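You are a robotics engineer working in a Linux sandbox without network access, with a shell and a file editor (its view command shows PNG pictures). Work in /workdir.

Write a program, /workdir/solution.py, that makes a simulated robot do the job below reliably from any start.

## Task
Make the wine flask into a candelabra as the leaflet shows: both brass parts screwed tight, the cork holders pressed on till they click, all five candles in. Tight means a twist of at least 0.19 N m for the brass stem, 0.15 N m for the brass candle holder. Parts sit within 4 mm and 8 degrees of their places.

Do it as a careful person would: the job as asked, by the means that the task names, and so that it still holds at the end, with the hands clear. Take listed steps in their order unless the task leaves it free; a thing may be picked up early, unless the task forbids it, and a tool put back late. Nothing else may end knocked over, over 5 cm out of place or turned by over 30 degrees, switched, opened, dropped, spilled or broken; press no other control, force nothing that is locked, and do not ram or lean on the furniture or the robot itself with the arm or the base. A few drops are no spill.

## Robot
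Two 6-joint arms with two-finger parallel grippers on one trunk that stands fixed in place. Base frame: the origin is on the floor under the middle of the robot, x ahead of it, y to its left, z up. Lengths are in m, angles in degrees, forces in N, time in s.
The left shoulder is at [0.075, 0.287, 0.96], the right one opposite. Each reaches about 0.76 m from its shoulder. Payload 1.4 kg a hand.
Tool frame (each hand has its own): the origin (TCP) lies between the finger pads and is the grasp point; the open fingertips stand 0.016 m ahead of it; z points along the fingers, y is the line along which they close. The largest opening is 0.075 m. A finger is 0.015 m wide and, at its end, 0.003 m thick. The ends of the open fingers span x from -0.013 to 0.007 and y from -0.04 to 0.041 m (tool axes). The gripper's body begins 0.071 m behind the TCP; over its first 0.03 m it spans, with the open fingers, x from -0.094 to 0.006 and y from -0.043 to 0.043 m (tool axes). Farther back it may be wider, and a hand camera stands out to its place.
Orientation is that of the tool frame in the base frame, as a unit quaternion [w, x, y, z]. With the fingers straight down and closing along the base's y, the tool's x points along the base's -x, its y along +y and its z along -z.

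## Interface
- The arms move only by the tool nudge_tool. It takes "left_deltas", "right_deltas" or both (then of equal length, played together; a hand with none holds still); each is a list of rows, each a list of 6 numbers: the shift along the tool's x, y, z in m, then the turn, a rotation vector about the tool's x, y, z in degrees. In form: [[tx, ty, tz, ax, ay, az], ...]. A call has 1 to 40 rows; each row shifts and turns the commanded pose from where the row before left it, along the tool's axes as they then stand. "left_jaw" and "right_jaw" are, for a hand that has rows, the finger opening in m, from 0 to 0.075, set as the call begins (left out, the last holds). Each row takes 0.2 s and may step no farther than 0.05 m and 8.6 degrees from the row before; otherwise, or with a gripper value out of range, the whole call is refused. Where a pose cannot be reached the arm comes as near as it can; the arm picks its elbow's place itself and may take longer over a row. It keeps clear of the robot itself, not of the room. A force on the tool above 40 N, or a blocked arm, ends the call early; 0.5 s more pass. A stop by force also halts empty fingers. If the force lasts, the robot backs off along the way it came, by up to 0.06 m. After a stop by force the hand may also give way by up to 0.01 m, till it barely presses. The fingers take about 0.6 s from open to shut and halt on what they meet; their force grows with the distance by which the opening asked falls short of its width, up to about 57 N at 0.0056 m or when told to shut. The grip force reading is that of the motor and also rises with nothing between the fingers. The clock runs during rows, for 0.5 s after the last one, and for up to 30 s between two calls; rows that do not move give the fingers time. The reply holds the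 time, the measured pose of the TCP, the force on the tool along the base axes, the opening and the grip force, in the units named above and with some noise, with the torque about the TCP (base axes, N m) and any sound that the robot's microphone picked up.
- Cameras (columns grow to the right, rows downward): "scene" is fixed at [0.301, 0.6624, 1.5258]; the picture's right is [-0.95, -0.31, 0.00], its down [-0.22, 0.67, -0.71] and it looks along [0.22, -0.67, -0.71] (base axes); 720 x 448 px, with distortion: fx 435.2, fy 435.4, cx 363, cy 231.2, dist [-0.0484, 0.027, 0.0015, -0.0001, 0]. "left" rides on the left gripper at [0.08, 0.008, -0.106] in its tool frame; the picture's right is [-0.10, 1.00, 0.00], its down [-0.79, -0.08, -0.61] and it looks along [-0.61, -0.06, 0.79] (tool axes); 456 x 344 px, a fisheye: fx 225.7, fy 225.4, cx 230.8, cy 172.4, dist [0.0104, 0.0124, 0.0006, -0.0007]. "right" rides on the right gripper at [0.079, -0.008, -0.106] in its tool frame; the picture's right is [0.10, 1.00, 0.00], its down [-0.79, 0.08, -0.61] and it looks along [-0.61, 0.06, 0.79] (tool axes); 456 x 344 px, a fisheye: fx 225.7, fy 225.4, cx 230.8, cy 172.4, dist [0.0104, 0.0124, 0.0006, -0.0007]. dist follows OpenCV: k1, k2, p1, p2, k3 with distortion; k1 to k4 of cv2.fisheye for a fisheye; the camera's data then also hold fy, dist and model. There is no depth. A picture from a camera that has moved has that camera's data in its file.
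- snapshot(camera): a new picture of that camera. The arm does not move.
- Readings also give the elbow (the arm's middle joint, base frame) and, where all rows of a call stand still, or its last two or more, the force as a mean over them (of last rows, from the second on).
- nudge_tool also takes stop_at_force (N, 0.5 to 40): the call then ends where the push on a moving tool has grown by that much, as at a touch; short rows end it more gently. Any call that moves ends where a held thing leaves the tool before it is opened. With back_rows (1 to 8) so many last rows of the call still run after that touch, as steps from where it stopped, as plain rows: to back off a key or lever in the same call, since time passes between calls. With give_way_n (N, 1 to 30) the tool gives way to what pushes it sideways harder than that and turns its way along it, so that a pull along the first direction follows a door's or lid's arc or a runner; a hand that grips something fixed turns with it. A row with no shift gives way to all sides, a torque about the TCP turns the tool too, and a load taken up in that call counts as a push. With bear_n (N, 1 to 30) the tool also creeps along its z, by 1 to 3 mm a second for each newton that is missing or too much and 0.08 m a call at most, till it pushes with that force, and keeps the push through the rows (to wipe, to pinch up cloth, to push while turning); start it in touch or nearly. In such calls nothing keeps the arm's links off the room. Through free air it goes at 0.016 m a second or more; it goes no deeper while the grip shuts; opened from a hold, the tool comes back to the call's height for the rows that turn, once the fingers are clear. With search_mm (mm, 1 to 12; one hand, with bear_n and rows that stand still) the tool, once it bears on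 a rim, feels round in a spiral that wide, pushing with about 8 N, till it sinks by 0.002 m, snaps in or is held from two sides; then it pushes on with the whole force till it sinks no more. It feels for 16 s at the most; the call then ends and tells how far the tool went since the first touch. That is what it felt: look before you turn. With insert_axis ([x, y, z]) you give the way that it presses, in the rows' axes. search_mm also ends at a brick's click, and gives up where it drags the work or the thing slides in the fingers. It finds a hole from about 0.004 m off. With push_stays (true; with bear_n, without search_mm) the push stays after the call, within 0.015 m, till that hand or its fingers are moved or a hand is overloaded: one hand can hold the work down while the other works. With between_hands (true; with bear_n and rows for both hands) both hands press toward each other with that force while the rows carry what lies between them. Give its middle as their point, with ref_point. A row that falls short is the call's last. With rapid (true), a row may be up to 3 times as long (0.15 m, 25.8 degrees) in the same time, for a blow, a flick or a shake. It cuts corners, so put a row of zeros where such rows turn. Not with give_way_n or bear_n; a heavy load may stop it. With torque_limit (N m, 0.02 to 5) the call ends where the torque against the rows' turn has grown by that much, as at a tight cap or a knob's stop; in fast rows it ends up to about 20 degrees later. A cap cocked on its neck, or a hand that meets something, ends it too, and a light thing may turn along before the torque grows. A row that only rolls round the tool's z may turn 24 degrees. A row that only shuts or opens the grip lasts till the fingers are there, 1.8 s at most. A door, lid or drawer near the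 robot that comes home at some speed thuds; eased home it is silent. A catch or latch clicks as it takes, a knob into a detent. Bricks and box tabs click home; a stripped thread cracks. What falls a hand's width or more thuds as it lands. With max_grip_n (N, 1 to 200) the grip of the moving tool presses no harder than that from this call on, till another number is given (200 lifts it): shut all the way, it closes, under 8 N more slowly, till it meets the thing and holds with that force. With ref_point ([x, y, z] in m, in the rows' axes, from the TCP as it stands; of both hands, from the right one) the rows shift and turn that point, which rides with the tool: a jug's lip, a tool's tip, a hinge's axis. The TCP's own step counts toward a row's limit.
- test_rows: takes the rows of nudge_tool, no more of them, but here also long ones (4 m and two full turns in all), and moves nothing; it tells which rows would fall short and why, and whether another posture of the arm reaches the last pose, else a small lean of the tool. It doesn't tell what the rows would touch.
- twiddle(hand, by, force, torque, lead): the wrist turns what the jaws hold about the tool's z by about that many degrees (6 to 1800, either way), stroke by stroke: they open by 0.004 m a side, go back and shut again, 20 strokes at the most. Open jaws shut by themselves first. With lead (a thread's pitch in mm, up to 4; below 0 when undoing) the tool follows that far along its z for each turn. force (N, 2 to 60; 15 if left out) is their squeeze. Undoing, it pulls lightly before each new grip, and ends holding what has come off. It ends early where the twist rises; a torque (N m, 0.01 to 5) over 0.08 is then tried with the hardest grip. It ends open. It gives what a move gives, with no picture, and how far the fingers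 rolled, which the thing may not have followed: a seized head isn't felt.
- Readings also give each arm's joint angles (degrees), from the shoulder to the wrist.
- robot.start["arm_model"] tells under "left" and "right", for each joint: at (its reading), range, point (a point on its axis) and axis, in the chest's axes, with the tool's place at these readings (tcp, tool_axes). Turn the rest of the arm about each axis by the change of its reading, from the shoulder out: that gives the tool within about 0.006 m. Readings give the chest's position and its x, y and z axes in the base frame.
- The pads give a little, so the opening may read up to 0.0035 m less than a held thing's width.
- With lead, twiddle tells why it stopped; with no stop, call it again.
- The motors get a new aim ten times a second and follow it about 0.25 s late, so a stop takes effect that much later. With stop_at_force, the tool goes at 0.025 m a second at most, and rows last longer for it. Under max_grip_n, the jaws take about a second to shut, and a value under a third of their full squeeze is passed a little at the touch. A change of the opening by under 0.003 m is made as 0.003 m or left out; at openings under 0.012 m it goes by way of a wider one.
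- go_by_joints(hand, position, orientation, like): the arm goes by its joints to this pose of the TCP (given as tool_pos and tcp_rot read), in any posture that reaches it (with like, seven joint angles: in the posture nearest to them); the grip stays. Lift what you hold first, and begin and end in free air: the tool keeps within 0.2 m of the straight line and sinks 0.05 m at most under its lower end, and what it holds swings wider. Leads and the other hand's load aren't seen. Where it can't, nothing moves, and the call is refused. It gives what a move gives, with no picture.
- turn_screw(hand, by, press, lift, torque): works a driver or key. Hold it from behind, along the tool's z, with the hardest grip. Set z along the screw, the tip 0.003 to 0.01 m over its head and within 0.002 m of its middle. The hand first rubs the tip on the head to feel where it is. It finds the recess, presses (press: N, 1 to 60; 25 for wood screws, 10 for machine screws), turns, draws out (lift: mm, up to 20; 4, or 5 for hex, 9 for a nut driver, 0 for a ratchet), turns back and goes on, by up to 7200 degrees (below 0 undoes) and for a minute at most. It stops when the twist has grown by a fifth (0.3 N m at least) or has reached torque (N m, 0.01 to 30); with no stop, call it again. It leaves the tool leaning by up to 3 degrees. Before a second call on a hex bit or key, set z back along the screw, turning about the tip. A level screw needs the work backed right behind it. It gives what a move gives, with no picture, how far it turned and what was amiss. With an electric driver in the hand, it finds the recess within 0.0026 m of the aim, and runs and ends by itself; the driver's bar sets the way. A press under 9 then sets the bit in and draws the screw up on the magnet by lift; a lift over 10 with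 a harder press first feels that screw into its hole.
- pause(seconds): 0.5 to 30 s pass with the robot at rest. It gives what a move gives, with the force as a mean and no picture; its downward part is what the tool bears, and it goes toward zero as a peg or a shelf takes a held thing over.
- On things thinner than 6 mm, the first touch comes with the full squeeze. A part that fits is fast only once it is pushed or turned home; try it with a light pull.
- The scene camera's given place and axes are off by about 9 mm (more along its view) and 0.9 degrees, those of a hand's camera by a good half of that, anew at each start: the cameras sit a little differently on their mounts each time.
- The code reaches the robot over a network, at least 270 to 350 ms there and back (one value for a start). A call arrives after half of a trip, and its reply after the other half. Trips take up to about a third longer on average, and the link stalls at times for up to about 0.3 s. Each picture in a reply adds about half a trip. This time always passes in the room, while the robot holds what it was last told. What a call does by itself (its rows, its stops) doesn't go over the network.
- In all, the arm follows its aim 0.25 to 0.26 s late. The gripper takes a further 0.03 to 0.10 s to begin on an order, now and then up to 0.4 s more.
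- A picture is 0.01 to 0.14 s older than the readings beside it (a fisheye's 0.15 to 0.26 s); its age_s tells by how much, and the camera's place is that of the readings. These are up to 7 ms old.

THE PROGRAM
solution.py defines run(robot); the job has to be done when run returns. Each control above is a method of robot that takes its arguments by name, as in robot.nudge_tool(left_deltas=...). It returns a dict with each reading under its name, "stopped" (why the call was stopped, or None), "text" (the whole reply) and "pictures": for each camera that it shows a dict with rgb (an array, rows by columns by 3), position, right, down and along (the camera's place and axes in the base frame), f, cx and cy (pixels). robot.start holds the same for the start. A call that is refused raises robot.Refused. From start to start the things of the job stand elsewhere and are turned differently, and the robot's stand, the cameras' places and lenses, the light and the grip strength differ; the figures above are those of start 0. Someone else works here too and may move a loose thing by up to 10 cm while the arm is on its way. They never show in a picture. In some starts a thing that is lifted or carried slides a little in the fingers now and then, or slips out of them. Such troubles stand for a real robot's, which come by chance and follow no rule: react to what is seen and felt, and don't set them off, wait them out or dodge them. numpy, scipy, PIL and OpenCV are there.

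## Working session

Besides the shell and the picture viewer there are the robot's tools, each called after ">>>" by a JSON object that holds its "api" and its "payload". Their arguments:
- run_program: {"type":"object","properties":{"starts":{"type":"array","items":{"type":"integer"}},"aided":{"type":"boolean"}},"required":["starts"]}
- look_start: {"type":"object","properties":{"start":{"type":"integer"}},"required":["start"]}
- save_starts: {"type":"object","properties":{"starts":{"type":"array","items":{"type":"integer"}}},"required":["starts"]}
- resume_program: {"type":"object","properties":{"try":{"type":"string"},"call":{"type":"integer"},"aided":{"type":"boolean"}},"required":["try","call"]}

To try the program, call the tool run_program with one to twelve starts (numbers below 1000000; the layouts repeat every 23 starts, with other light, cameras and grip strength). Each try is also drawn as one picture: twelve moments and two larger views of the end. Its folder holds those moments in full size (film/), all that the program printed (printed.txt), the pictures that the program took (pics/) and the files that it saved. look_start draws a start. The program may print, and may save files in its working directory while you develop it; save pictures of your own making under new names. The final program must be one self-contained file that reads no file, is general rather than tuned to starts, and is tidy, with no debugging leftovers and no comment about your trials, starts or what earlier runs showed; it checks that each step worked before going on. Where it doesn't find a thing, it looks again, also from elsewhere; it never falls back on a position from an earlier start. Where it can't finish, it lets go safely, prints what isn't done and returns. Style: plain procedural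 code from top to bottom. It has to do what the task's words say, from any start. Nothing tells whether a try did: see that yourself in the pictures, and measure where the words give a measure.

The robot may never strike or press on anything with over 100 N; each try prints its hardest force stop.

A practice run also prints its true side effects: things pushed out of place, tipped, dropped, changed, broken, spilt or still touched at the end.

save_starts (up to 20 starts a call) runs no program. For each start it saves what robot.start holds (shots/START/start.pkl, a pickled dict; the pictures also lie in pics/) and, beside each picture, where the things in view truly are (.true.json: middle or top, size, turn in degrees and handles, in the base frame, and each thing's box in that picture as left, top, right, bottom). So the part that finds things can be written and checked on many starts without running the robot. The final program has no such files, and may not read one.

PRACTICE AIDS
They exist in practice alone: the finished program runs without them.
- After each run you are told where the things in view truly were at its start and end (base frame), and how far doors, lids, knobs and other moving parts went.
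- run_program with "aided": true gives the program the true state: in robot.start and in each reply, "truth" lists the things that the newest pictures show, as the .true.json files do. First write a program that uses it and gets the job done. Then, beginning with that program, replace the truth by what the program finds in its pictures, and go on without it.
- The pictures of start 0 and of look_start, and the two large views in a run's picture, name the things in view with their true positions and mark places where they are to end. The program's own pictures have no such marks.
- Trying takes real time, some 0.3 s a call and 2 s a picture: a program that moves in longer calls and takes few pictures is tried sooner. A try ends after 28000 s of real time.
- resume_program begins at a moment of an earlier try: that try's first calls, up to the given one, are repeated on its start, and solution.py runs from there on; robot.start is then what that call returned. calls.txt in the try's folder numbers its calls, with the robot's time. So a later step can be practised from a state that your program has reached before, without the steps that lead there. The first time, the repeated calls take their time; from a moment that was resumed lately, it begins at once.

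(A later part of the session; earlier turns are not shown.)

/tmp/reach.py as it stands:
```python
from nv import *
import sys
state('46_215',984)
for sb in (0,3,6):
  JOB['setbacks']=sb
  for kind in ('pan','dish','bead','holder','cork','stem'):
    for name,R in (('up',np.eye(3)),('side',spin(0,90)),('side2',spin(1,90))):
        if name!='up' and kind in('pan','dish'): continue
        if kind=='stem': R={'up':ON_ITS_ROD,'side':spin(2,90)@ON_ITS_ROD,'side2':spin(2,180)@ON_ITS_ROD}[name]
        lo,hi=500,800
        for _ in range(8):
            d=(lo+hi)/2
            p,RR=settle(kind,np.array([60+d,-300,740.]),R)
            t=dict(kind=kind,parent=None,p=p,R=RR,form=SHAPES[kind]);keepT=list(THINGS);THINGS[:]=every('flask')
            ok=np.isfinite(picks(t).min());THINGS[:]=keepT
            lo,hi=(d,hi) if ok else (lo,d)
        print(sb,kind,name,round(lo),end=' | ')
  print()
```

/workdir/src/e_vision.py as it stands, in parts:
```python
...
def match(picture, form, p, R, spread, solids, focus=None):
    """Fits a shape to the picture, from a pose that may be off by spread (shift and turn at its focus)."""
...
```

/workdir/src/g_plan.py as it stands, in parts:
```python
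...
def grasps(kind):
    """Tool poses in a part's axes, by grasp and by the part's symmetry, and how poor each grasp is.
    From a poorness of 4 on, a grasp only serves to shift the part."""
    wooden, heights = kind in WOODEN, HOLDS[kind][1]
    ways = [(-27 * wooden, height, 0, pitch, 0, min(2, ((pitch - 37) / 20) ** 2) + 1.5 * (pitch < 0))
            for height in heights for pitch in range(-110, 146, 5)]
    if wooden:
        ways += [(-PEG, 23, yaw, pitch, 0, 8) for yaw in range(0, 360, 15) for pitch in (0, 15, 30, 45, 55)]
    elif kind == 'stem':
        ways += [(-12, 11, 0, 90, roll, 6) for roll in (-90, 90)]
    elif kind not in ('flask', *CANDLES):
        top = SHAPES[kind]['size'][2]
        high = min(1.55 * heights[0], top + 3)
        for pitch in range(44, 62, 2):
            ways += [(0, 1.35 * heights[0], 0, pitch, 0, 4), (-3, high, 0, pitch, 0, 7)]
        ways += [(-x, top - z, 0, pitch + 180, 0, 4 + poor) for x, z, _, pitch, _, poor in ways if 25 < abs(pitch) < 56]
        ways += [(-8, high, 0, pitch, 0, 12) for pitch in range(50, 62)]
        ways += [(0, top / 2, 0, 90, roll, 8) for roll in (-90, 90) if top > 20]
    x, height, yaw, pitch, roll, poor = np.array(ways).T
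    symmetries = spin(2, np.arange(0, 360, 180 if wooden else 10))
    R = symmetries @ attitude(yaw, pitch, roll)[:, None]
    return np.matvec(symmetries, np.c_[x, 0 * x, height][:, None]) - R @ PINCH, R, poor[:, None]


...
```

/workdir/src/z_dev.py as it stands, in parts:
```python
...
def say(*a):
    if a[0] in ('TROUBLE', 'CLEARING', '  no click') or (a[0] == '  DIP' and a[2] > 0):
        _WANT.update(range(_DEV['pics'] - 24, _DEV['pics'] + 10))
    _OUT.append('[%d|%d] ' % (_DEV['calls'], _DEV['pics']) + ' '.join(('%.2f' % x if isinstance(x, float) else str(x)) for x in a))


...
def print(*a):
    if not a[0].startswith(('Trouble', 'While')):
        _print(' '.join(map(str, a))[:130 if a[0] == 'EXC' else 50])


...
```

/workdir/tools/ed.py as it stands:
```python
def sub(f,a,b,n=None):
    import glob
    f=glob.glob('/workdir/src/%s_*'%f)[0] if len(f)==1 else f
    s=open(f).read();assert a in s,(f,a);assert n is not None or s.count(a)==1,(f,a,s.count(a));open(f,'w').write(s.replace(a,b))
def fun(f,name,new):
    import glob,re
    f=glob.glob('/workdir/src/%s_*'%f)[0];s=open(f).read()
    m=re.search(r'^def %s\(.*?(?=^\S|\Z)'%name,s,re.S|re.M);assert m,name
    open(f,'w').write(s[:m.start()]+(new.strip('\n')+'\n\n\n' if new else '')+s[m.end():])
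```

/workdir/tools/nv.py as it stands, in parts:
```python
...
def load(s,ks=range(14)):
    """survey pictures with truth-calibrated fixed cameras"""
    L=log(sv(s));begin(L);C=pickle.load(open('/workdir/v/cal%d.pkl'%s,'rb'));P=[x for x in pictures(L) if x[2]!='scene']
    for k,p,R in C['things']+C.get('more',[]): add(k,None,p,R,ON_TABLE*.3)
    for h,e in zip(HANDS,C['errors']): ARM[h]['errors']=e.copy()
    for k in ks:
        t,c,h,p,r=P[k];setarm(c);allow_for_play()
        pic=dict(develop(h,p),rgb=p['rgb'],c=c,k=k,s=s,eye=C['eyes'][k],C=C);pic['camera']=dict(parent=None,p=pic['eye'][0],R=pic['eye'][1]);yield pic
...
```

```bash
cd /workdir && cat > /tmp/e.py <<'E'
from ed import *
sub('g',"""        high = min(1.55 * heights[0], top + 3)
        for pitch in range(44, 62, 2):
            ways += [(0, 1.35 * heights[0], 0, pitch, 0, 4), (-3, high, 0, pitch, 0, 7)]
        ways += [(-x, top - z, 0, pitch + 180, 0, 4 + poor) for x, z, _, pitch, _, poor in ways if 25 < abs(pitch) < 56]
        ways += [(-8, high, 0, pitch, 0, 12) for pitch in range(50, 62)]
""","""        for pitch in (44, 46, 48, *range(50, 62)):
            ways += [(0, 1.35 * heights[0], 0, pitch, 0, 4), (-3, min(1.55 * heights[0], top + 3), 0, pitch, 0, 7)]
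        ways += [(-x, top - z, 0, pitch + 180, 0, 4 + poor) for x, z, _, pitch, _, poor in ways if 25 < abs(pitch) < 56]
""")
E
./py /tmp/e.py; ./py /tmp/reach.py; grep -v "tap\|  at [25]0\|STEP" runs/047_start213/say.txt | cut -c1-130 | tail -40; ./py tools/w.py "47_213:62,68,72,75" 1.6 2
```

```text
0 pan up 705 | 0 dish up 705 | 0 bead up 716 | 0 bead side 692 | 0 bead side2 693 | 0 holder up 721 | 0 holder side 692 | 0 holder side2 695 | 0 cork up 721 | 0 cork side 692 | 0 cork side2 695 | 0 stem up 688 | 0 stem side 700 | 0 stem side2 677 | 
3 pan up 710 | 3 dish up 706 | 3 bead up 716 | 3 bead side 693 | 3 bead side2 695 | 3 holder up 725 | 3 holder side 693 | 3 holder side2 696 | 3 cork up 725 | 3 cork side 693 | 3 cork side2 696 | 3 stem up 689 | 3 stem side 702 | 3 stem side2 677 | 
6 pan up 713 | 6 dish up 711 | 6 bead up 720 | 6 bead side 693 | 6 bead side2 712 | 6 holder up 729 | 6 holder side 693 | 6 holder side2 713 | 6 cork up 729 | 6 cork side 693 | 6 cork side2 697 | 6 stem up 689 | 6 stem side 703 | 6 stem side2 678 | 
[244|56]   at 0.30 [-1.2 -0.3  0.4] moved [-0.  0.  0.]
[246|56]   got 0.00 [1.6 0.2 5. ]
[249|56] TROUBLE the drip dish was not caught 
[255|56]   watch right 4.58 191.00 True
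[259|57]   watch right 3.80 203.00 True
[263|58] search ['dish'] [490. -10. 740.]
[263|58]   watch right 3.43 184.00 True
[267|59] search ['dish'] [395. -80. 740.]
[267|59]   watch right 3.15 172.00 True
[272|60] shift dish 23.07 12
[272|60] fetch dish right [479. -36. 744.] pitch 50.00
[279|62] TROUBLE the drip dish is not where it was 
[286|62]   watch right 4.53 203.00 True
[290|63]   watch right 3.78 170.00 True
[294|64] search ['dish'] [490.  -5. 740.]
[294|64]   watch left 3.38 193.00 True
[298|65] search ['dish'] [ 410. -125.  740.]
[298|65]   watch right 3.31 176.00 True
[302|66] search ['dish'] [585.  70. 740.]
[302|66]   watch left 3.23 178.00 True
[306|67] shift dish 18.74 12
[306|67] fetch dish left [481. -34. 745.] pitch 50.00
[310|68] TROUBLE the drip dish is not where it was 
[316|68]   watch right 4.48 214.00 True
[320|69]   watch right 3.78 211.00 True
[324|70] search ['dish'] [400. -65. 740.]
[324|70]   watch left 3.16 177.00 True
[328|71] shift dish 15.51 12
[328|71] fetch dish left [480. -36. 744.] pitch 50.00
[332|72] TROUBLE the drip dish is not where it was 
[339|72]   watch right 4.51 189.00 True
[343|73]   watch right 3.82 178.00 True
[347|74] search ['dish'] [485. -10. 740.]
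[347|74]   watch right 3.43 189.00 True
[351|75] shift dish 14.29 12
[351|75] fetch dish left [480. -35. 744.] pitch 51.00
[359|78]   at 0.30 [ 2.3 -1.5  5.4] moved [-0.  0.  0.]
[363|78] TEXT ['stopped in row 2 (left hand): the held thing left the tool; the commanded pose is now the measured one']
[365|78] TROUBLE the left arm was stopped: stopped in row 2 (left hand): the held thing left the tool; the commanded pose is now t
[376|78] real 836.22 cpu 89.71 robot 1002.40
```

View /workdir/v/a.png

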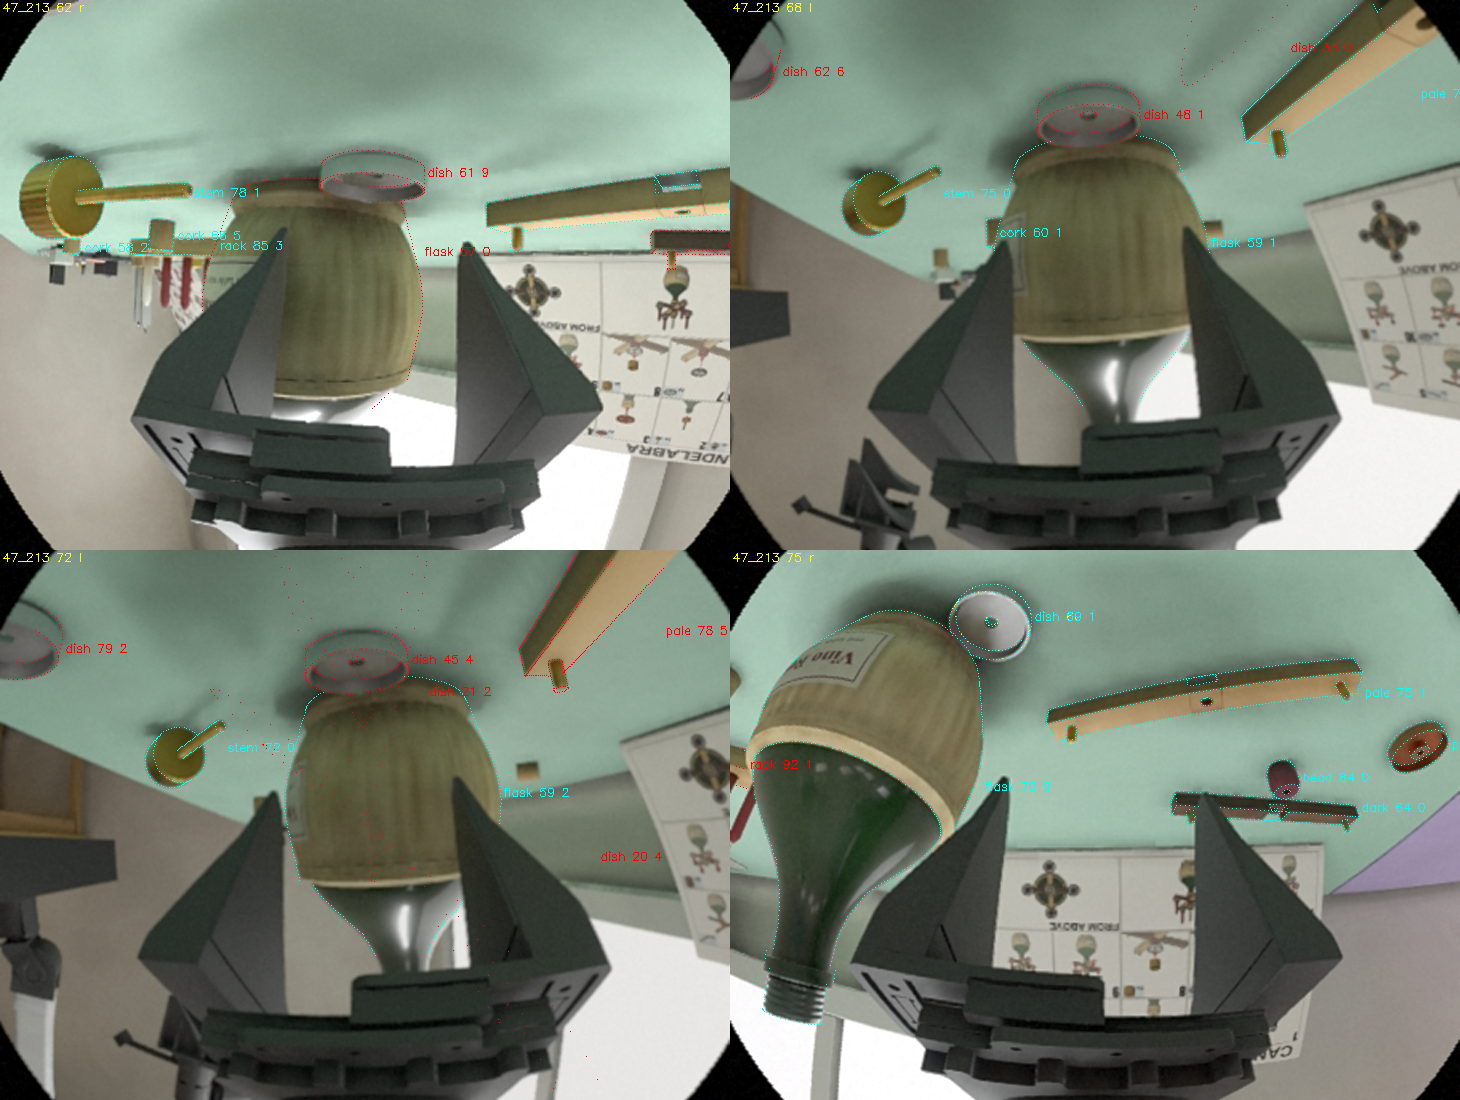

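```bash
cd /workdir && cat src/e_vision.py; cat > /tmp/a.py <<'E'
import pickle
for n in pickle.load(open('runs/047_start213/notes.pkl','rb')):
    if n['pic'] in (61,62,68,72) : print({k:(round(float(v),2) if k!='kind' else v) for k,v in n.items() if k in('pic','kind','score','colour','shown','surprise','good')})
E
./py /tmp/a.py
```

```text
# ---------------------------------------------------------------- matching shapes to pictures

def balance(arm, rgb, *table_colour):
    """Tells from the green table how white looks to an arm's camera."""
    table = cv2.inRange(cv2.cvtColor(rgb / arm['cast'], cv2.COLOR_RGB2HSV), *table_colour) > 0
    if table.sum() > 2000:
        arm['white'] = np.median(rgb[table], 0) / np.float32([0.78, 1, 0.89])


def develop(hand, raw):
    """Prepares a hand camera's picture: its edges by direction, its colours and its rays."""
    rgb = np.asarray(raw['rgb'], np.float32)
    picture = dict(hand=hand, camera=ARM[hand]['camera'], focal=np.array([raw['f'], raw['fy']]),
                   centre=np.array([raw['cx'], raw['cy']]), bend=np.r_[1, raw['dist']][::-1])
    tone = cv2.GaussianBlur(130 * (rgb / 130) ** 1.9, (0, 0), 0.6) + 25
    tone = picture['tone'] = 2.5 * tone - 1.5 * tone.mean(2, keepdims=True)
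    light = 32 * cv2.blur(tone, (5, 5)).mean(2, keepdims=True)
    dx, dy = (cv2.Scharr(tone, -1, *order) / light for order in ((1, 0), (0, 1)))
    across = np.array([((c * dx + s * dy) ** 2).sum(2) for c, s, _ in level(np.arange(8) * 22.5).astype(np.float32)])
    picture['edges'] = across / (across + 3 * np.roll(across, 4, 0) + 0.05 ** 2)
    pixels = np.stack(np.meshgrid(np.arange(rgb.shape[1]), np.arange(rgb.shape[0])), -1)
    flat = (pixels - picture['centre']) / picture['focal']
    angles = np.linspace(0, 1.5, 200)
    angle = np.interp(norm(flat), angles * np.polyval(picture['bend'], angles ** 2), angles)[..., None]
    picture['rays'] = np.concatenate([unit(flat) * np.sin(angle), np.cos(angle)], -1)
    picture['framed'] = framed(picture, pixels)
    smooth = cv2.GaussianBlur(rgb, (0, 0), 0.8) + 1
    balance(ARM[hand], smooth, (130, 0.15, 50), (175, 0.35, 300))
    hsv = cv2.cvtColor(smooth / ARM[hand]['white'], cv2.COLOR_RGB2HSV)
    hsv[..., 0] = wrap(hsv[..., 0] - 120) + 120
    picture['hsv'] = hsv
    return picture


def coloured(picture, colour):
    return cv2.inRange(picture['hsv'], *np.array(colour, float)) > 0


def framed(picture, pixels):
    size = picture['tone'].shape[1::-1]
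    return ((pixels > 2) & (pixels < np.subtract(size, 3))).all(-1) & (norm(pixels - picture['centre']) < 245)


def project(picture, eye, points):
    v = (points - eye[0]) @ eye[1]
    angle = np.arctan2(norm(v[..., :2]), v[..., 2])[..., None]
    return picture['centre'] + picture['focal'] * unit(v[..., :2]) * angle * np.polyval(picture['bend'], angle ** 2)


def behind(form, p, R, eye, points):
    """Which points are hidden from the eye by a shape at this pose."""
    start, ray = (eye - p) @ R, (points - eye) @ R
    share = np.clip(ray @ (form['middle'] - start) / norm(ray) ** 2, 0, 1)
    near = norm(start + share[:, None] * ray - form['middle']) < norm(form['size']) / 2
    if near.any():
        rate = form['planes'][..., :3] @ ray[near].T + 1e-9
        cut = -(form['planes'] @ np.r_[start, 1])[..., None] / rate
        through = np.where(rate > 0, cut, 1).min(1).clip(0, 1) - np.where(rate < 0, cut, 0).max(1).clip(0, 1)
        near[near] = form['sign'] @ through.clip(0) * norm(ray[near]) > 0.7
    return near


def blockers(hand, *but):
    """All that can be in the way of a hand's camera; the other hand's fingers are taken a little stouter."""
    other = ARM[OTHER[hand]]
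    stout = dict(other['fingers'], form=fingers(round(other['opening']), 2))
    things = THINGS + [ARM[hand]['fingers'], ARM[hand]['palm'], stout, other['palm']]
    return [(thing['form'], *pose(thing)) for thing in things if all(thing['at'] != left_out['at'] for left_out in but)]


def in_sight(picture, eye, points, solids):
    clear = framed(picture, project(picture, eye, points))
    for solid in solids:
        clear[clear] = ~behind(*solid, eye[0], points[clear])
    return clear


def outline(form, p, R, eye):
    """Points and directions of the edges and silhouettes that a shape shows to the eye."""
    local = (eye - p) @ R
    stride = max(1, round(norm(local - form['middle']) / 100 / STEP)) if len(form['planes']) else 1
    x, r, z, slope = form['sides'][::stride].T
    cosine = (r + slope * (local[2] - z)) / np.hypot(local[0] - x, local[1])
    rows = [form['edges'][::stride]]
    for side in (-1, 1):
        out = level(np.degrees(np.arctan2(local[1], local[0] - x) + side * np.arccos(cosine.clip(-1, 1))))
        rows.append(np.c_[r[:, None] * out + np.c_[x, 0 * x, z], slope[:, None] * out + UP][abs(cosine) < 1])
    rows = np.concatenate(rows)
    rows = rows[~behind(form, np.zeros(3), np.eye(3), local, rows[:, :3])]
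    return p + rows[:, :3] @ R.T, rows[:, 3:] @ R.T


def as_one(picture, things, focus):
    """What a picture shows of the outlines of several things around a point, as one thing that moves with the first."""
    eye, (p, R), edges = pose(picture['camera']), pose(things[0]), []
    for thing in things:
        points, directions = outline(thing['form'], *pose(thing), eye[0])
        clear = in_sight(picture, eye, points, blockers(picture['hand'], thing))
        edges.append(np.c_[(points - p) @ R, directions @ R][clear & (norm(points - focus) < 0.6 * norm(eye[0] - focus))])
    form = dict(NO_SHAPE, edges=np.concatenate(edges), middle=(focus - p) @ R, size=np.full(3, 30), rough=True)
    return dict(things[0], form=form, parts=things)


def nearest_edges(picture, pixels, normals, reach):
    """How far along each normal the picture has an edge, and how clear that edge is."""
    steps = np.arange(-reach - 1, reach + 1.1, 0.5)
    sideways = np.array([-1, 0, 1])[:, None, None, None] * (normals[:, None, ::-1] * [1, -1])
    places = (pixels[:, None] + steps[:, None] * normals[:, None] + sideways).astype(np.float32)
    profile = np.mean([cv2.remap(picture['tone'], at, None, cv2.INTER_CUBIC, borderMode=cv2.BORDER_REPLICATE)
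                       for at in places], 0)
    slope = norm(profile[:, 2:] - profile[:, :-2]) / profile.mean((1, 2))[:, None]
    before, here, after = slope[:, :-2], slope[:, 1:-1], slope[:, 2:]
    peak = here * ((here >= before) & (here > after))
    offset = steps[2:-2] + 0.25 * (after - before) / np.maximum(2 * here - before - after, 1e-6) * (peak > 0)
    best = np.arange(len(pixels)), (np.sqrt(peak) * np.exp(-(offset / reach) ** 2)).argmax(1)
    return offset[best], peak[best] ** 2 / (peak[best] ** 2 + 0.04 ** 2)


def leverage(normals):
    """Weights by which the few points at the ends of a long outline count as much as its sides."""
    weights = (normals @ np.linalg.inv(normals.T @ normals / len(normals) + 0.05 * np.eye(2)) * normals).sum(1)
    return weights / weights.sum()


def vote(picture, form, pixels, normals, core, motion):
    """The mix of these motions at which the outline meets most edges and the core most of its colour."""
    mean = motion.mean(0)
    by_shift = mean @ np.linalg.inv(mean.T @ mean + 0.1 * np.eye(2))
    warp = np.matvec((np.eye(len(mean)) - by_shift @ mean.T) @ (motion - mean), normals)
    _, sizes, modes = np.linalg.svd(warp / np.sqrt(len(warp)), full_matrices=False)
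    reach = np.minimum(3 * norm(mean.T) + 1, 45).astype(int)
    shifts = np.mgrid[-reach[0]:reach[0] + 1, -reach[1]:reach[1] + 1].reshape(2, -1).T
    last = np.subtract(picture['tone'].shape[1::-1], 1)
    base = -0.008 * norm(shifts @ by_shift.T) ** 2
    if len(core):
        x, y = (core.round().astype(int) + shifts[:, None]).clip(0, last).T
        base += 0.5 * coloured(picture, form['colour'])[y, x].mean(0)
    some = slice(None, None, len(pixels) // 200 + 1)
    way = (heading(normals[some]) / 22.5).round().astype(int)[:, None] % 8
    steps, results = min(int(1.3 * sizes[0]), 6), []
    for amount in np.arange(-steps, steps + 1) * 2.5 / max(steps, 2):
        x, y = ((pixels + amount * modes[0] @ motion)[some].round().astype(int) + shifts[:, None]).clip(0, last).T
        votes = leverage(normals[some]) @ picture['edges'][way, y, x] + base - 0.008 * amount ** 2
        results.append((votes.max(), amount, by_shift @ shifts[votes.argmax()] + amount * modes[0]))
    return max(results)[2]


def fitting_error(form, R, ray, focal):
    """What blur, shadows and gleams may add to a fit's shift, turn and stoutness."""
    grain = norm(ray) / focal
    shift = ((0.5 if 'rough' in form else 0.15) * grain) ** 2 * np.eye(3) + np.outer(ray, ray) * ((0.4 * grain + 0.5) / form['size'].max()) ** 2
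    turned = (55 * grain) ** 2 / (norm(form['size']) ** 2 - form['size'] ** 2)
    return block_diag(shift, R * turned @ R.T, 0.4 ** 2)


def match(picture, form, p, R, spread, solids, focus=None):
    """Fits a shape to the picture, from a pose that may be off by spread (shift and turn at its focus)."""
    eye = pose(picture['camera'])
    pivot = form['middle'] if focus is None else (focus - p) @ R
    centre = p + R @ pivot
    error = fitting_error(form, R, centre - eye[0], picture['focal'][0])
    spread = np.pad(spread, (0, 1)) + error
    change = np.zeros(7)
    for reach in (0, 4, 3, 2, 1.5, 1.5):
        axes = turn(change[3:6]) @ R
        origin = centre + change[:3] - axes @ pivot
        points, directions = outline(form, origin, axes, eye[0])
        clear = in_sight(picture, eye, points, solids)
        shown = clear.sum() / max(len(clear), 1)
        if focus is not None:
            clear &= norm(points - focus) < 60
        if clear.sum() < 10:
            return dict(score=0, colour=0, shown=0, surprise=0, merit=0)
        points, directions = points[clear], directions[clear]
        pixels = project(picture, eye, points)
        by_shift = (project(picture, eye, points[:, None] + 0.1 * np.eye(3)) - pixels[:, None]) / 0.1
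        by_turn = np.radians(np.cross((points - centre - change[:3])[..., None], by_shift, axis=1))
        motion = np.concatenate([by_shift, by_turn], 1)
        normals = unit(np.vecmat(directions, by_shift))[:, ::-1] * [1, -1]
        core = origin + form['core'] @ axes.T
        core = project(picture, eye, core[in_sight(picture, eye, core, solids)])
        if not reach:
            unit_changes = np.linalg.cholesky(spread[:6, :6])
            change[:6] = unit_changes @ vote(picture, form, pixels, normals, core, unit_changes.T @ motion)
            continue
        outward = np.sign(((pixels - project(picture, eye, centre + change[:3])) * normals).sum(1))
        J = np.c_[np.matvec(motion, normals), outward]
        pixels = pixels + change[6].clip(-1, 1) * outward[:, None] * normals
        offset, clarity = nearest_edges(picture, pixels, normals, reach)
        weights = clarity / (1 + (offset / (0.4 * reach)) ** 2) / (0.6 ** 2 + len(J) / 400)
        weight, pull = J.T * weights @ J, J.T * weights @ (offset + J @ change)
        change = spread @ np.linalg.solve(np.eye(7) + weight @ spread, pull)
    x, y = pixels.round().astype(int).T
    aligned = picture['edges'][(heading(normals) / 22.5).round().astype(int) % 8, y, x]
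    x, y = core.round().astype(int).T
    score = leverage(normals) @ (np.sqrt(clarity * aligned) * np.exp(-offset ** 2))
    surprise = change @ np.linalg.solve(spread, change)
    return dict(p=origin, R=axes, weight=weight, pull=pull, error=error, pixels=pixels, shown=shown, change=change,
                score=score, surprise=surprise, merit=score - 0.004 * surprise, tints=picture['hsv'][y, x],
                colour=coloured(picture, form['colour'])[y, x].mean() if len(core) else 1)


def track(picture, thing, focus=None, least=0.5, upset=None, of=None):
    """Looks for a thing where it is expected and learns from a good fit. If it fits poorly there,
    it may have been upset by that much, itself or with the thing that it is part of."""
    centre = middle(thing) if focus is None else focus
    J = sensitivity(thing, centre) - sensitivity(picture['camera'], centre)
    spread, solids = J @ JOB['spread'] @ J.T, blockers(picture['hand'], *thing.get('parts', [thing]))
    fit = dict(match(picture, thing['form'], *pose(thing), spread, solids, focus), upset=False)
    if upset is not None and fit['merit'] < (0.72 if focus is None else least):
        own = J[:, (of or thing)['at']]
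        other = match(picture, thing['form'], *pose(thing), spread + own @ variance(upset) @ own.T, solids, focus)
        if other['merit'] > fit['merit'] + 0.08 + 0.5 * max(fit['colour'] - other['colour'], 0):
            fit = dict(other, upset=True)
    fit['good'] = fit['score'] > least + 0.05 * fit['upset'] and fit['surprise'] < 30
    fit['good'] &= thing['parent'] is not None or focus is not None or (fit['colour'] > 0.3 and fit['shown'] > 0.4)
    if fit['good']:
        if fit['upset']:
            loosen(of or thing, upset)
        doubt = max(1, 9 - 10 * fit['score']) * max(1, fit['surprise'] / 6)
        learn(np.pad(J, ((0, 1), (0, 0))), fit['weight'] / doubt, fit['pull'] / doubt, fit['error'] * doubt)
    note(picture, thing, fit)
    return fit


def photograph(hand):
    allow_for_play()
    return develop(hand, JOB['robot'].snapshot(camera=hand)['pictures'][hand])


{'score': 0.67, 'colour': 0.93, 'shown': 0.47, 'surprise': 4.08, 'good': 1.0, 'pic': 61.0, 'kind': 'fingers'}
{'score': 0.59, 'colour': 0.27, 'shown': 0.59, 'surprise': 2.88, 'good': 0.0, 'pic': 61.0, 'kind': 'flask'}
{'score': 0.84, 'colour': 0.83, 'shown': 0.46, 'surprise': 0.52, 'good': 1.0, 'pic': 61.0, 'kind': 'rack'}
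{'score': 0.79, 'colour': 1.0, 'shown': 1.0, 'surprise': 0.85, 'good': 1.0, 'pic': 61.0, 'kind': 'stem'}
{'score': 0.72, 'colour': 0.84, 'shown': 0.64, 'surprise': 1.27, 'good': 1.0, 'pic': 61.0, 'kind': 'pale'}
{'score': 0.66, 'colour': 0.86, 'shown': 0.32, 'surprise': 0.11, 'good': 0.0, 'pic': 61.0, 'kind': 'dark'}
{'score': 0.67, 'colour': 1.0, 'shown': 1.0, 'surprise': 3.15, 'good': 1.0, 'pic': 61.0, 'kind': 'cork'}
{'score': 0.69, 'colour': 0.95, 'shown': 1.0, 'surprise': 1.94, 'good': 1.0, 'pic': 61.0, 'kind': 'cork'}
{'score': 0.53, 'colour': 0.42, 'shown': 1.0, 'surprise': 4.76, 'good': 1.0, 'pic': 61.0, 'kind': 'dish'}
{'score': 0.65, 'colour': 1.0, 'shown': 0.47, 'surprise': 3.28, 'good': 1.0, 'pic': 62.0, 'kind': 'fingers'}
{'score': 0.57, 'colour': 0.05, 'shown': 0.45, 'surprise': 0.47, 'good': 0.0, 'pic': 62.0, 'kind': 'flask'}
{'score': 0.85, 'colour': 0.67, 'shown': 0.48, 'surprise': 2.91, 'good': 1.0, 'pic': 62.0, 'kind': 'rack'}
{'score': 0.78, 'colour': 1.0, 'shown': 1.0, 'surprise': 0.92, 'good': 1.0, 'pic': 62.0, 'kind': 'stem'}
{'score': 0.69, 'colour': 0.68, 'shown': 0.64, 'surprise': 2.84, 'good': 1.0, 'pic': 62.0, 'kind': 'pale'}
{'score': 0.63, 'colour': 1.0, 'shown': 0.31, 'surprise': 3.85, 'good': 0.0, 'pic': 62.0, 'kind': 'dark'}
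{'score': 0.66, 'colour': 1.0, 'shown': 1.0, 'surprise': 4.96, 'good': 1.0, 'pic': 62.0, 'kind': 'cork'}
{'score': 0.58, 'colour': 1.0, 'shown': 0.73, 'surprise': 2.04, 'good': 1.0, 'pic': 62.0, 'kind': 'cork'}
{'score': 0.61, 'colour': 0.28, 'shown': 0.86, 'surprise': 8.59, 'good': 0.0, 'pic': 62.0, 'kind': 'dish'}
{'score': 0.62, 'colour': 1.0, 'shown': 0.46, 'surprise': 2.38, 'good': 1.0, 'pic': 68.0, 'kind': 'fingers'}
{'score': 0.59, 'colour': 0.32, 'shown': 0.53, 'surprise': 0.63, 'good': 1.0, 'pic': 68.0, 'kind': 'flask'}
{'score': 0.75, 'colour': 1.0, 'shown': 1.0, 'surprise': 0.48, 'good': 1.0, 'pic': 68.0, 'kind': 'stem'}
{'score': 0.77, 'colour': 0.93, 'shown': 0.42, 'surprise': 5.84, 'good': 1.0, 'pic': 68.0, 'kind': 'pale'}
{'score': 0.33, 'colour': 1.0, 'shown': 0.14, 'surprise': 0.44, 'good': 0.0, 'pic': 68.0, 'kind': 'dish'}
{'score': 0.62, 'colour': 0.0, 'shown': 0.14, 'surprise': 5.52, 'good': 0.0, 'pic': 68.0, 'kind': 'dish'}
{'score': 0.6, 'colour': 1.0, 'shown': 0.46, 'surprise': 0.69, 'good': 1.0, 'pic': 68.0, 'kind': 'cork'}
{'score': 0.48, 'colour': 0.28, 'shown': 1.0, 'surprise': 0.98, 'good': 0.0, 'pic': 68.0, 'kind': 'dish'}
{'score': 0.64, 'colour': 1.0, 'shown': 0.46, 'surprise': 1.95, 'good': 1.0, 'pic': 72.0, 'kind': 'fingers'}
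{'score': 0.59, 'colour': 0.34, 'shown': 0.63, 'surprise': 1.91, 'good': 1.0, 'pic': 72.0, 'kind': 'flask'}
{'score': 0.72, 'colour': 1.0, 'shown': 1.0, 'surprise': 0.25, 'good': 1.0, 'pic': 72.0, 'kind': 'stem'}
{'score': 0.78, 'colour': 0.91, 'shown': 0.36, 'surprise': 4.68, 'good': 0.0, 'pic': 72.0, 'kind': 'pale'}
{'score': 0.21, 'colour': 0.12, 'shown': 0.51, 'surprise': 2.34, 'good': 0.0, 'pic': 72.0, 'kind': 'dish'}
{'score': 0.79, 'colour': 0.73, 'shown': 0.35, 'surprise': 1.69, 'good': 0.0, 'pic': 72.0, 'kind': 'dish'}
{'score': 0.2, 'colour': 0.23, 'shown': 0.89, 'surprise': 3.92, 'good': 0.0, 'pic': 72.0, 'kind': 'dish'}
{'score': 0.45, 'colour': 0.3, 'shown': 1.0, 'surprise': 4.02, 'good': 0.0, 'pic': 72.0, 'kind': 'dish'}
```

```bash
cd /workdir && cat > /tmp/a.py <<'E'
import pickle,glob,re,collections
import numpy as np
C=collections.defaultdict(list)
for d in sorted(glob.glob('runs/04[146]_*')):
    S=open(d+'/say.txt').read().split('\n');N=pickle.load(open(d+'/notes.pkl','rb'))
    byp=collections.defaultdict(list)
    for n in N: byp[n['pic']].append(n)
    kind=None
    for l in S:
        m=re.match(r'\[(\d+)\|(\d+)\] (.*)',l)
        if not m: continue
        t=m.group(3)
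        if t.startswith('fetch'): kind=t.split()[1];pitch=float(t.split()[-1])
        if t.startswith('  at 50') or t.startswith('  at 20') or 'not where it was' in t and 'put' not in t:
            n=byp[int(m.group(2))]
            if n and n[-1]['kind']==kind:
                n=n[-1]
                if 'TROUBLE' in t: print(d,l,round(n['score'],2),round(n['colour'],2))
                else: C[kind].append((n['colour'],n['score'],pitch))
for k,v in C.items():
    v=np.array(v);print(k,len(v),'colour',np.sort(v[:,0])[:5].round(2),'score',np.sort(v[:,1])[:5].round(2))
E
./py /tmp/a.py
```

```text
runs/041_start27 [615|205] TROUBLE the drip dish is not where it was  0.52 0.02
runs/041_start27 [913|269] TROUBLE the drip dish is not where it was  0.5 0.02
runs/041_start30 [1127|367] TROUBLE the cork holder is not where it was  0.23 0.0
runs/041_start31 [913|304] TROUBLE the drip dish is not where it was  0.1 0.0
runs/041_start40 [256|79] TROUBLE the dark arm is not where it was  0.77 0.82
runs/041_start44 [865|270] TROUBLE the cork holder is not where it was  0.24 0.0
runs/041_start47 [57|18] TROUBLE the cork holder is not where it was  0.18 0.0
runs/041_start48 [511|167] TROUBLE the brass holder is not where it was  0.23 0.0
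runs/044_start112 [66|18] TROUBLE the brass stem is not where it was  0.33 0.95
runs/044_start117 [107|33] TROUBLE the drip dish is not where it was  0.13 0.0
runs/044_start118 [62|18] TROUBLE the brass holder is not where it was  0.2 0.0
runs/044_start129 [319|89] TROUBLE the dark arm is not where it was  0.12 0.0
runs/044_start27 [108|32] TROUBLE the brass stem is not where it was  0.32 0.65
runs/046_start210 [699|185] TROUBLE the drip dish is not where it was  0.18 0.0
runs/046_start214 [508|154] TROUBLE the bead is not where it was  0.21 0.0
runs/046_start216 [292|76] TROUBLE the dark arm is not where it was  0.21 0.0
runs/046_start218 [788|214] TROUBLE the drip dish is not where it was  0.09 0.0
dish 483 colour [0.33 0.38 0.38 0.4  0.45] score [0.47 0.47 0.47 0.47 0.48]
pan 104 colour [0.8  0.8  0.82 0.82 0.85] score [0.6  0.6  0.61 0.61 0.64]
flask 70 colour [0.82 0.82 0.82 0.87 0.87] score [0.63 0.65 0.66 0.66 0.66]
stem 118 colour [0.65 0.68 0.68 0.72 0.75] score [0.58 0.58 0.59 0.62 0.63]
dark 108 colour [0.68 0.7  0.72 0.72 0.77] score [0.57 0.58 0.58 0.6  0.62]
pale 100 colour [0.85 0.88 0.88 0.88 0.9 ] score [0.64 0.66 0.68 0.7  0.7 ]
bead 102 colour [0.72 0.75 0.78 0.8  0.8 ] score [0.75 0.76 0.77 0.77 0.78]
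holder 86 colour [0.78 0.8  0.9  0.9  0.9 ] score [0.59 0.59 0.65 0.68 0.7 ]
cork 341 colour [0.85 0.85 0.88 0.88 0.88] score [0.59 0.6  0.6  0.62 0.63]
red 300 colour [0.49 0.81 0.83 0.84 0.85] score [0.75 0.76 0.76 0.77 0.78]
white 68 colour [0.38 0.4  0.4  0.42 0.45] score [0.71 0.74 0.75 0.76 0.76]
```

```bash
cd /workdir && cat src/c_shapes.py src/d_scene.py
```

```text
# ---------------------------------------------------------------- shapes

STEP = 1.0                                  # spacing of the points along an edge
FACETS = level(np.arange(24) * 15.0)
NO_SHAPE = dict(sign=np.zeros(0), planes=np.zeros((0, 26, 4)), bounds=np.zeros((0, 7)),
                edges=np.zeros((0, 6)), sides=np.zeros((0, 4)), core=np.zeros((0, 3)))


def along(a, b):
    """Evenly spaced points between a and b."""
    count = int(norm(b - a) / STEP) + 1
    return a + np.outer((np.arange(count) + 0.5) / count, b - a)


def lathe(*profile, x=0.0, sign=1, rims=(0, -1)):
    """Convex pieces turned about an upright axis from (radius, height) pairs; sign -1 makes a hollow."""
    profile = np.array(profile, float)
    pieces = []
    for (r0, z0), (r1, z1) in zip(profile, profile[1:]):
        slope = (r1 - r0) / (z1 - z0)
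        walls = np.c_[FACETS - slope * UP, slope * z0 - 0.99 * r0 - x * FACETS[:, 0]]
        sides = along(np.array([x, r0, z0, slope]), np.array([x, r1, z1, slope]))
        pieces.append(dict(sign=[sign], planes=[np.r_[walls, [[0, 0, -1, z0], [0, 0, 1, -z1]]]], sides=sides,
                           bounds=[[x, 0, (z0 + z1) / 2, 0, 0, (z1 - z0) / 2, max(r0, r1)]]))
    for r, z in profile[list(rims)]:
        out = level(np.linspace(0, 360, int(2 * np.pi * r / STEP), endpoint=False))
        pieces.append(dict(edges=np.c_[r * out + [x, 0, z], np.cross(UP, out)]))
    return pieces


def loft(*sections, sign=1):
    """Convex pieces between level rectangles, each given as (z, x0, x1, y0, y1)."""
    rings = np.array([[(x0, y0, z), (x1, y0, z), (x1, y1, z), (x0, y1, z)] for z, x0, x1, y0, y1 in sections], float)
    lines = [(ring[k - 1], ring[k]) for ring in rings[[0, -1]] for k in range(4)]
    pieces = []
    for lower, upper in zip(rings, rings[1:]):
        corners = np.r_[lower, upper]
        lines += zip(lower, upper)
        pieces.append(dict(sign=[sign], planes=[np.resize(ConvexHull(corners).equations, (26, 4))],
                           bounds=[np.r_[corners.min(0) + corners.max(0), np.ptp(corners, axis=0), 0] / 2]))
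    return pieces + [dict(edges=along(np.r_[a, unit(b - a)], np.r_[b, unit(b - a)])) for a, b in lines]


def drum(radius, z0, z1, **options):
    return lathe((radius, z0), (radius, z1), **options)


def bore(radius, z0, z1, **options):
    return drum(radius, z0, z1, sign=-1, **options)


def block(length, width, z0, z1, sign=1):
    return loft(*[(z, -length / 2, length / 2, -width / 2, width / 2) for z in (z0, z1)], sign=sign)


def shape(pieces, colour=None, coloured_from=-np.inf):
    """Joins pieces. The colour is given by the lowest and highest hue, saturation and brightness."""
    joined = {key: np.concatenate([none] + [piece.get(key, none) for piece in pieces]) for key, none in NO_SHAPE.items()}
    bounds = joined['bounds'] = joined['bounds'][joined['sign'] > 0]
    half = bounds[:, 3:6] + bounds[:, 6:] * [1, 1, 0]
    low, high = (bounds[:, :3] - half).min(0), (bounds[:, :3] + half).max(0)
    points = np.random.default_rng(0).uniform(np.maximum(low, [-np.inf, -np.inf, coloured_from]), high, (600, 3))
    inside = ((joined['planes'] @ np.c_[points, np.ones(600)].T).max(1) < -2).any(0)
    skin = np.concatenate([joined['edges'][::11, :3]] + [r * FACETS[::2] + [x, 0, z] for x, r, z, _ in joined['sides'][::-20]])
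    return dict(joined, colour=colour, core=points[inside][:40], skin=skin, middle=(low + high) / 2, size=high - low)


@cache
def fingers(opening, stout=0):
    sections = np.array(FINGER) + [2 * stout, -2 * stout, stout, opening / 2, opening / 2 + stout]
    return shape(loft(*sections) + loft(*sections * [1, 1, 1, -1, -1]), ((-60, 0, 0), (300, 1, 0.55)))


def taper(colour):
    """Its colour is checked most near its ends, whose short edges are easily mistaken for others."""
    heights = np.array([1.5, 2.5, 3.5, 5, 7, 9, 18, 28, 38, 48, 58, 66, 70, 72, 74, 76])
    core = (heights[:, None, None] * UP + 4 * FACETS[::6]).reshape(-1, 3)
    return dict(shape(lathe((6.5, 0), (6.5, 75), (1.5, 83.5), rims=(0,)), colour), core=core)


def wooden_arm(notch, web, colour):
    pegs = drum(3, 14, 26.4, x=PEG) + drum(3, 14, 26.4, x=-PEG)
    return shape(block(200, 18, 0, 14) + block(18.4, 18, *notch, sign=-1) + bore(3.45, *web) + pegs, colour)


FINGER = (-63.5, -97, 8, 2.2, 23.6), (-56.5, -60, 8.9, 2.1, 23.2), (-14.8, -27, 7.9, 0, 6.4), (12.5, -7.6, 7, 0, 2)
PALM = shape(loft(*[(z, -75, -14, -30, 30) for z in (-200, -100)], *[(z, -105, 8, -55, 55) for z in (-90, -61)]))
PEG = 86.0
WOODEN = ('dark', 'pale')
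CANDLES = ('red', 'white')
SLOTS = np.arange(-2, 3) * 36.0
BRASS = (33, 0.48, 0.1), (75, 1, 9)
WOOD = (28, 0.3, 0.35), (58, 0.68, 9)
SHAPES = {
    'flask': shape(lathe((50, 0), (53.5, 12), (58, 28), (63, 46), (64.2, 62), (61.3, 80), (58, 101), rims=(0,))
                   + lathe((52, 101), (47, 110), (35.4, 123), (23.5, 136), (16.4, 151), (13.7, 163), (13.2, 176),
                           rims=(0,))
                   + drum(15.9, 176, 182, rims=()) + drum(13.1, 182, 201, rims=(1,)) + bore(8.6, 182, 201, rims=(1,)),
                   ((75, 0.1, 0.08), (150, 0.6, 0.5)), coloured_from=105),
    'stem': shape(drum(18, 0, 22) + bore(14.5, 0, 16, rims=(0,)) + drum(3, 22, 82, rims=(1,)), BRASS),
    'pan': shape(drum(29, 0, 10) + bore(27.4, 2.5, 10, rims=(0,)) + drum(9, 2.5, 10.4, rims=(1,))
                 + bore(3.3, 0, 10.4), ((5, 0.33, 0.2), (31, 1, 9))),
    'dark': wooden_arm((7, 14), (0, 7), ((5, 0.18, 0.12), (60, 0.62, 0.7))),
    'pale': wooden_arm((0, 7), (7, 14), WOOD),
    'bead': shape(lathe((10.5, 0), (13, 7), (13, 17), (10.5, 24)) + bore(3.3, 0, 24), ((-35, 0.15, 0.1), (12, 0.7, 1))),
    'dish': shape(drum(22, 0, 9) + bore(20.4, 2, 9, rims=(0,)) + bore(3.4, 0, 2), ((-60, 0, 0.45), (300, 0.11, 9))),
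    'holder': shape(drum(13.8, 0, 28) + bore(7.2, 16, 28, rims=(1,)) + bore(3.3, 0, 10, rims=(0,)), BRASS),
    'cork': shape(drum(12, 0, 28) + bore(7.2, 16, 28, rims=(1,)) + bore(3.3, 0, 10, rims=(0,)),
                  ((25, 0.28, 0.15), (64, 0.85, 9))),
    'red': taper(((-25, 0.4, 0.1), (17, 1, 9))),
    'white': taper(((-60, 0, 0.4), (110, 0.25, 9))),
    'rack': shape(block(184, 44, 0, 21), WOOD),
}


# ---------------------------------------------------------------- what is where: a Kalman filter over arms and things

THINGS = []
ERROR_SPREAD = np.r_[[1.2, 1.2, 1.2, 2.5, 2.5, 3], [0, .05, .12, .2, .25, .2], [.3] * 6, [5, 3, 3], [.4, .4]]
ERROR_MEAN = np.r_[[0] * 6, [0, .05, 0, .4, .6, .1], [.25, .35, .9, .5, .25, 0], [0, 0, 0], [0, 0]]
PLAY = np.array([0.15, 0.15, 0.15, 0.2, 0.2, 0.2])          # what a joint may be off by from one pose to the next
ON_TABLE = np.array([1, 1, 0.005, 0.01, 0.01, 0.4])         # how a thing that stands on the table may be off


def begin_scene(pictures):
    JOB.update(spread=np.diag(np.tile(np.r_[ERROR_SPREAD, PLAY], 2) ** 2), fallen=set(), unseen=np.ones(GRID.shape[:2]))
    for number, hand in enumerate(HANDS):
        arm, picture = ARM[hand], pictures[hand]
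        arm.update(at=slice(29 * number, 29 * number + 29), errors=np.r_[ERROR_MEAN, np.zeros(6)], looked=joints(hand))
        p, R = forward(hand, arm['read'])
        axes = Rotation.from_matrix(np.c_[picture['right'], picture['down'], picture['along']]).as_matrix()
        mount = (np.array(picture['position']) * 1000 - p) @ R, R.T @ axes
        arm.update(cast=1, white=np.full(3, 140, np.float32))
        balance(arm, np.float32(picture['rgb']), (55, 0.08, 60), (200, 0.45, 300))
        arm['cast'] = arm['white'] / arm['white'][1]
        arm['camera'] = place(dict(number=-1), hand, *mount, [5, 4, 5, 0.45, 0.45, 0.45])
        for kind, form in (('fingers', fingers(round(arm['opening'], 1))), ('palm', PALM)):
            arm[kind] = place(dict(number=-1, kind=kind, form=form), hand, np.zeros(3), np.eye(3), np.zeros(6))


def place(thing, parent, p, R, spread):
    """Sets a thing's pose on its parent (None, a hand or a thing), and how far off it may be."""
    if 'at' not in thing:
        thing['at'] = slice(len(JOB['spread']), len(JOB['spread']) + 6)
        JOB['spread'] = np.pad(JOB['spread'], (0, 6))
    thing.update(parent=parent, p=np.array(p, float), R=R)
    JOB['spread'][thing['at']] = JOB['spread'][:, thing['at']] = 0
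    loosen(thing, spread)
    return thing


def add(kind, parent, p, R, spread):
    thing = dict(number=len(JOB['spread']), kind=kind, form=SHAPES[kind], belief=0.0, tints=[], mounted=False)
    THINGS.append(place(thing, parent, p, R, spread))
    return thing


def hang(thing, parent, spread):
    """Lets a thing ride on another parent from now on."""
    (p, R), (origin, axes) = pose(thing), pose(parent)
    place(thing, parent, (p - origin) @ axes, axes.T @ R, spread)


def variance(spread):
    """A spread has one number for each unknown, or one column for each way in which they may change together."""
    return np.diag(np.square(spread)) if np.ndim(spread) == 1 else spread @ spread.T


def loosen(thing, spread):
    JOB['spread'][thing['at'], thing['at']] += variance(spread)


def pose(node):
    if node is None:
        return np.zeros(3), np.eye(3)
    if isinstance(node, str):
        return tool(node)
    p, R = pose(node['parent'])
    return p + R @ node['p'], R @ node['R']


def spot(node, point):
    p, R = pose(node)
    return p + R @ np.asarray(point, float)


def middle(thing):
    return spot(thing, thing['form']['middle'])


def every(*kinds):
    return [thing for thing in THINGS if thing['kind'] in kinds]


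def others(*things):
    return [thing for thing in THINGS if thing not in things]


def mounted(*kinds):
    return [thing for thing in every(*kinds) if thing['mounted']]


def rides_on(node, thing):
    return node is thing or (isinstance(node, dict) and rides_on(node['parent'], thing))


def forget(thing):
    THINGS[:] = [other for other in THINGS if not rides_on(other, thing)]


def clearance(points, things):
    """About how far each point is from the nearest of these things."""
    least = np.full(points.shape[:-1], 90.0)
    for thing in things:
        form, (p, R) = thing['form'], pose(thing)
        local = (points - p) @ R
        near = (abs(local - form['middle']) < form['size'] / 2 + 90).all(-1)
        beyond = abs(local[near][:, None] - form['bounds'][:, :3]) - form['bounds'][:, 3:6]
        aside = norm(beyond[..., :2].clip(0)) - form['bounds'][:, 6]
        least[near] = np.minimum(least[near], np.hypot(aside.clip(0), beyond[..., 2].clip(0)).min(1, initial=90))
    return least


def sensitivity(node, point):
    """How a point that rides on the node shifts, and how the node turns, with each unknown."""
    J = np.zeros((6, len(JOB['spread'])))
    while isinstance(node, dict):
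        R = pose(node['parent'])[1]
        lever = np.radians(np.cross(R.T, point - pose(node)[0]).T)
        J[:, node['at']] = np.block([[R, lever], [np.zeros((3, 3)), R]])
        node = node['parent']
    if node:
        p, R = true_pose(node, joints(node), nudged(ARM[node]['errors']))
        p = p + R @ ((point - p[0]) @ R[0])
        J[:, ARM[node]['at']] = np.c_[p[1:] - p[0], turn_vector(R[1:] @ R[0].T)].T / 0.01
    return J


def learn(J, weight, pull, error):
    """Kalman update from a fit with these normal equations and this error of its own."""
    gain = JOB['spread'] @ J.T @ np.linalg.inv(np.eye(len(J)) + weight @ (J @ JOB['spread'] @ J.T + error))
    change = gain @ pull
    JOB['spread'] -= gain @ weight @ J @ JOB['spread']
    JOB['spread'] = (JOB['spread'] + JOB['spread'].T) / 2
    for arm in ARM.values():
        arm['errors'] = arm['errors'] + change[arm['at']]
    for thing in THINGS + [arm['camera'] for arm in ARM.values()]:
        thing['p'] = thing['p'] + change[thing['at']][:3]
        thing['R'] = turn(change[thing['at']][3:]) @ thing['R']


def allow_for_play():
    """The farther an arm has gone since the last picture, the less is known of its joints' play."""
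    for hand, arm in ARM.items():
        kept = np.exp(-norm(joints(hand) - arm['looked']) / 25 - 0.3 * arm.pop('moved', 0))
        play_at = np.arange(29)[23:] + arm['at'].start
        arm['errors'][23:] *= kept
        JOB['spread'][play_at] *= kept
        JOB['spread'][:, play_at] *= kept
        loosen(arm, np.sqrt(1 - kept ** 2) * np.r_[0.01 * ERROR_SPREAD, PLAY])
        arm['looked'] = joints(hand)
        arm['fingers']['form'] = fingers(round(arm['opening'], 1))
```

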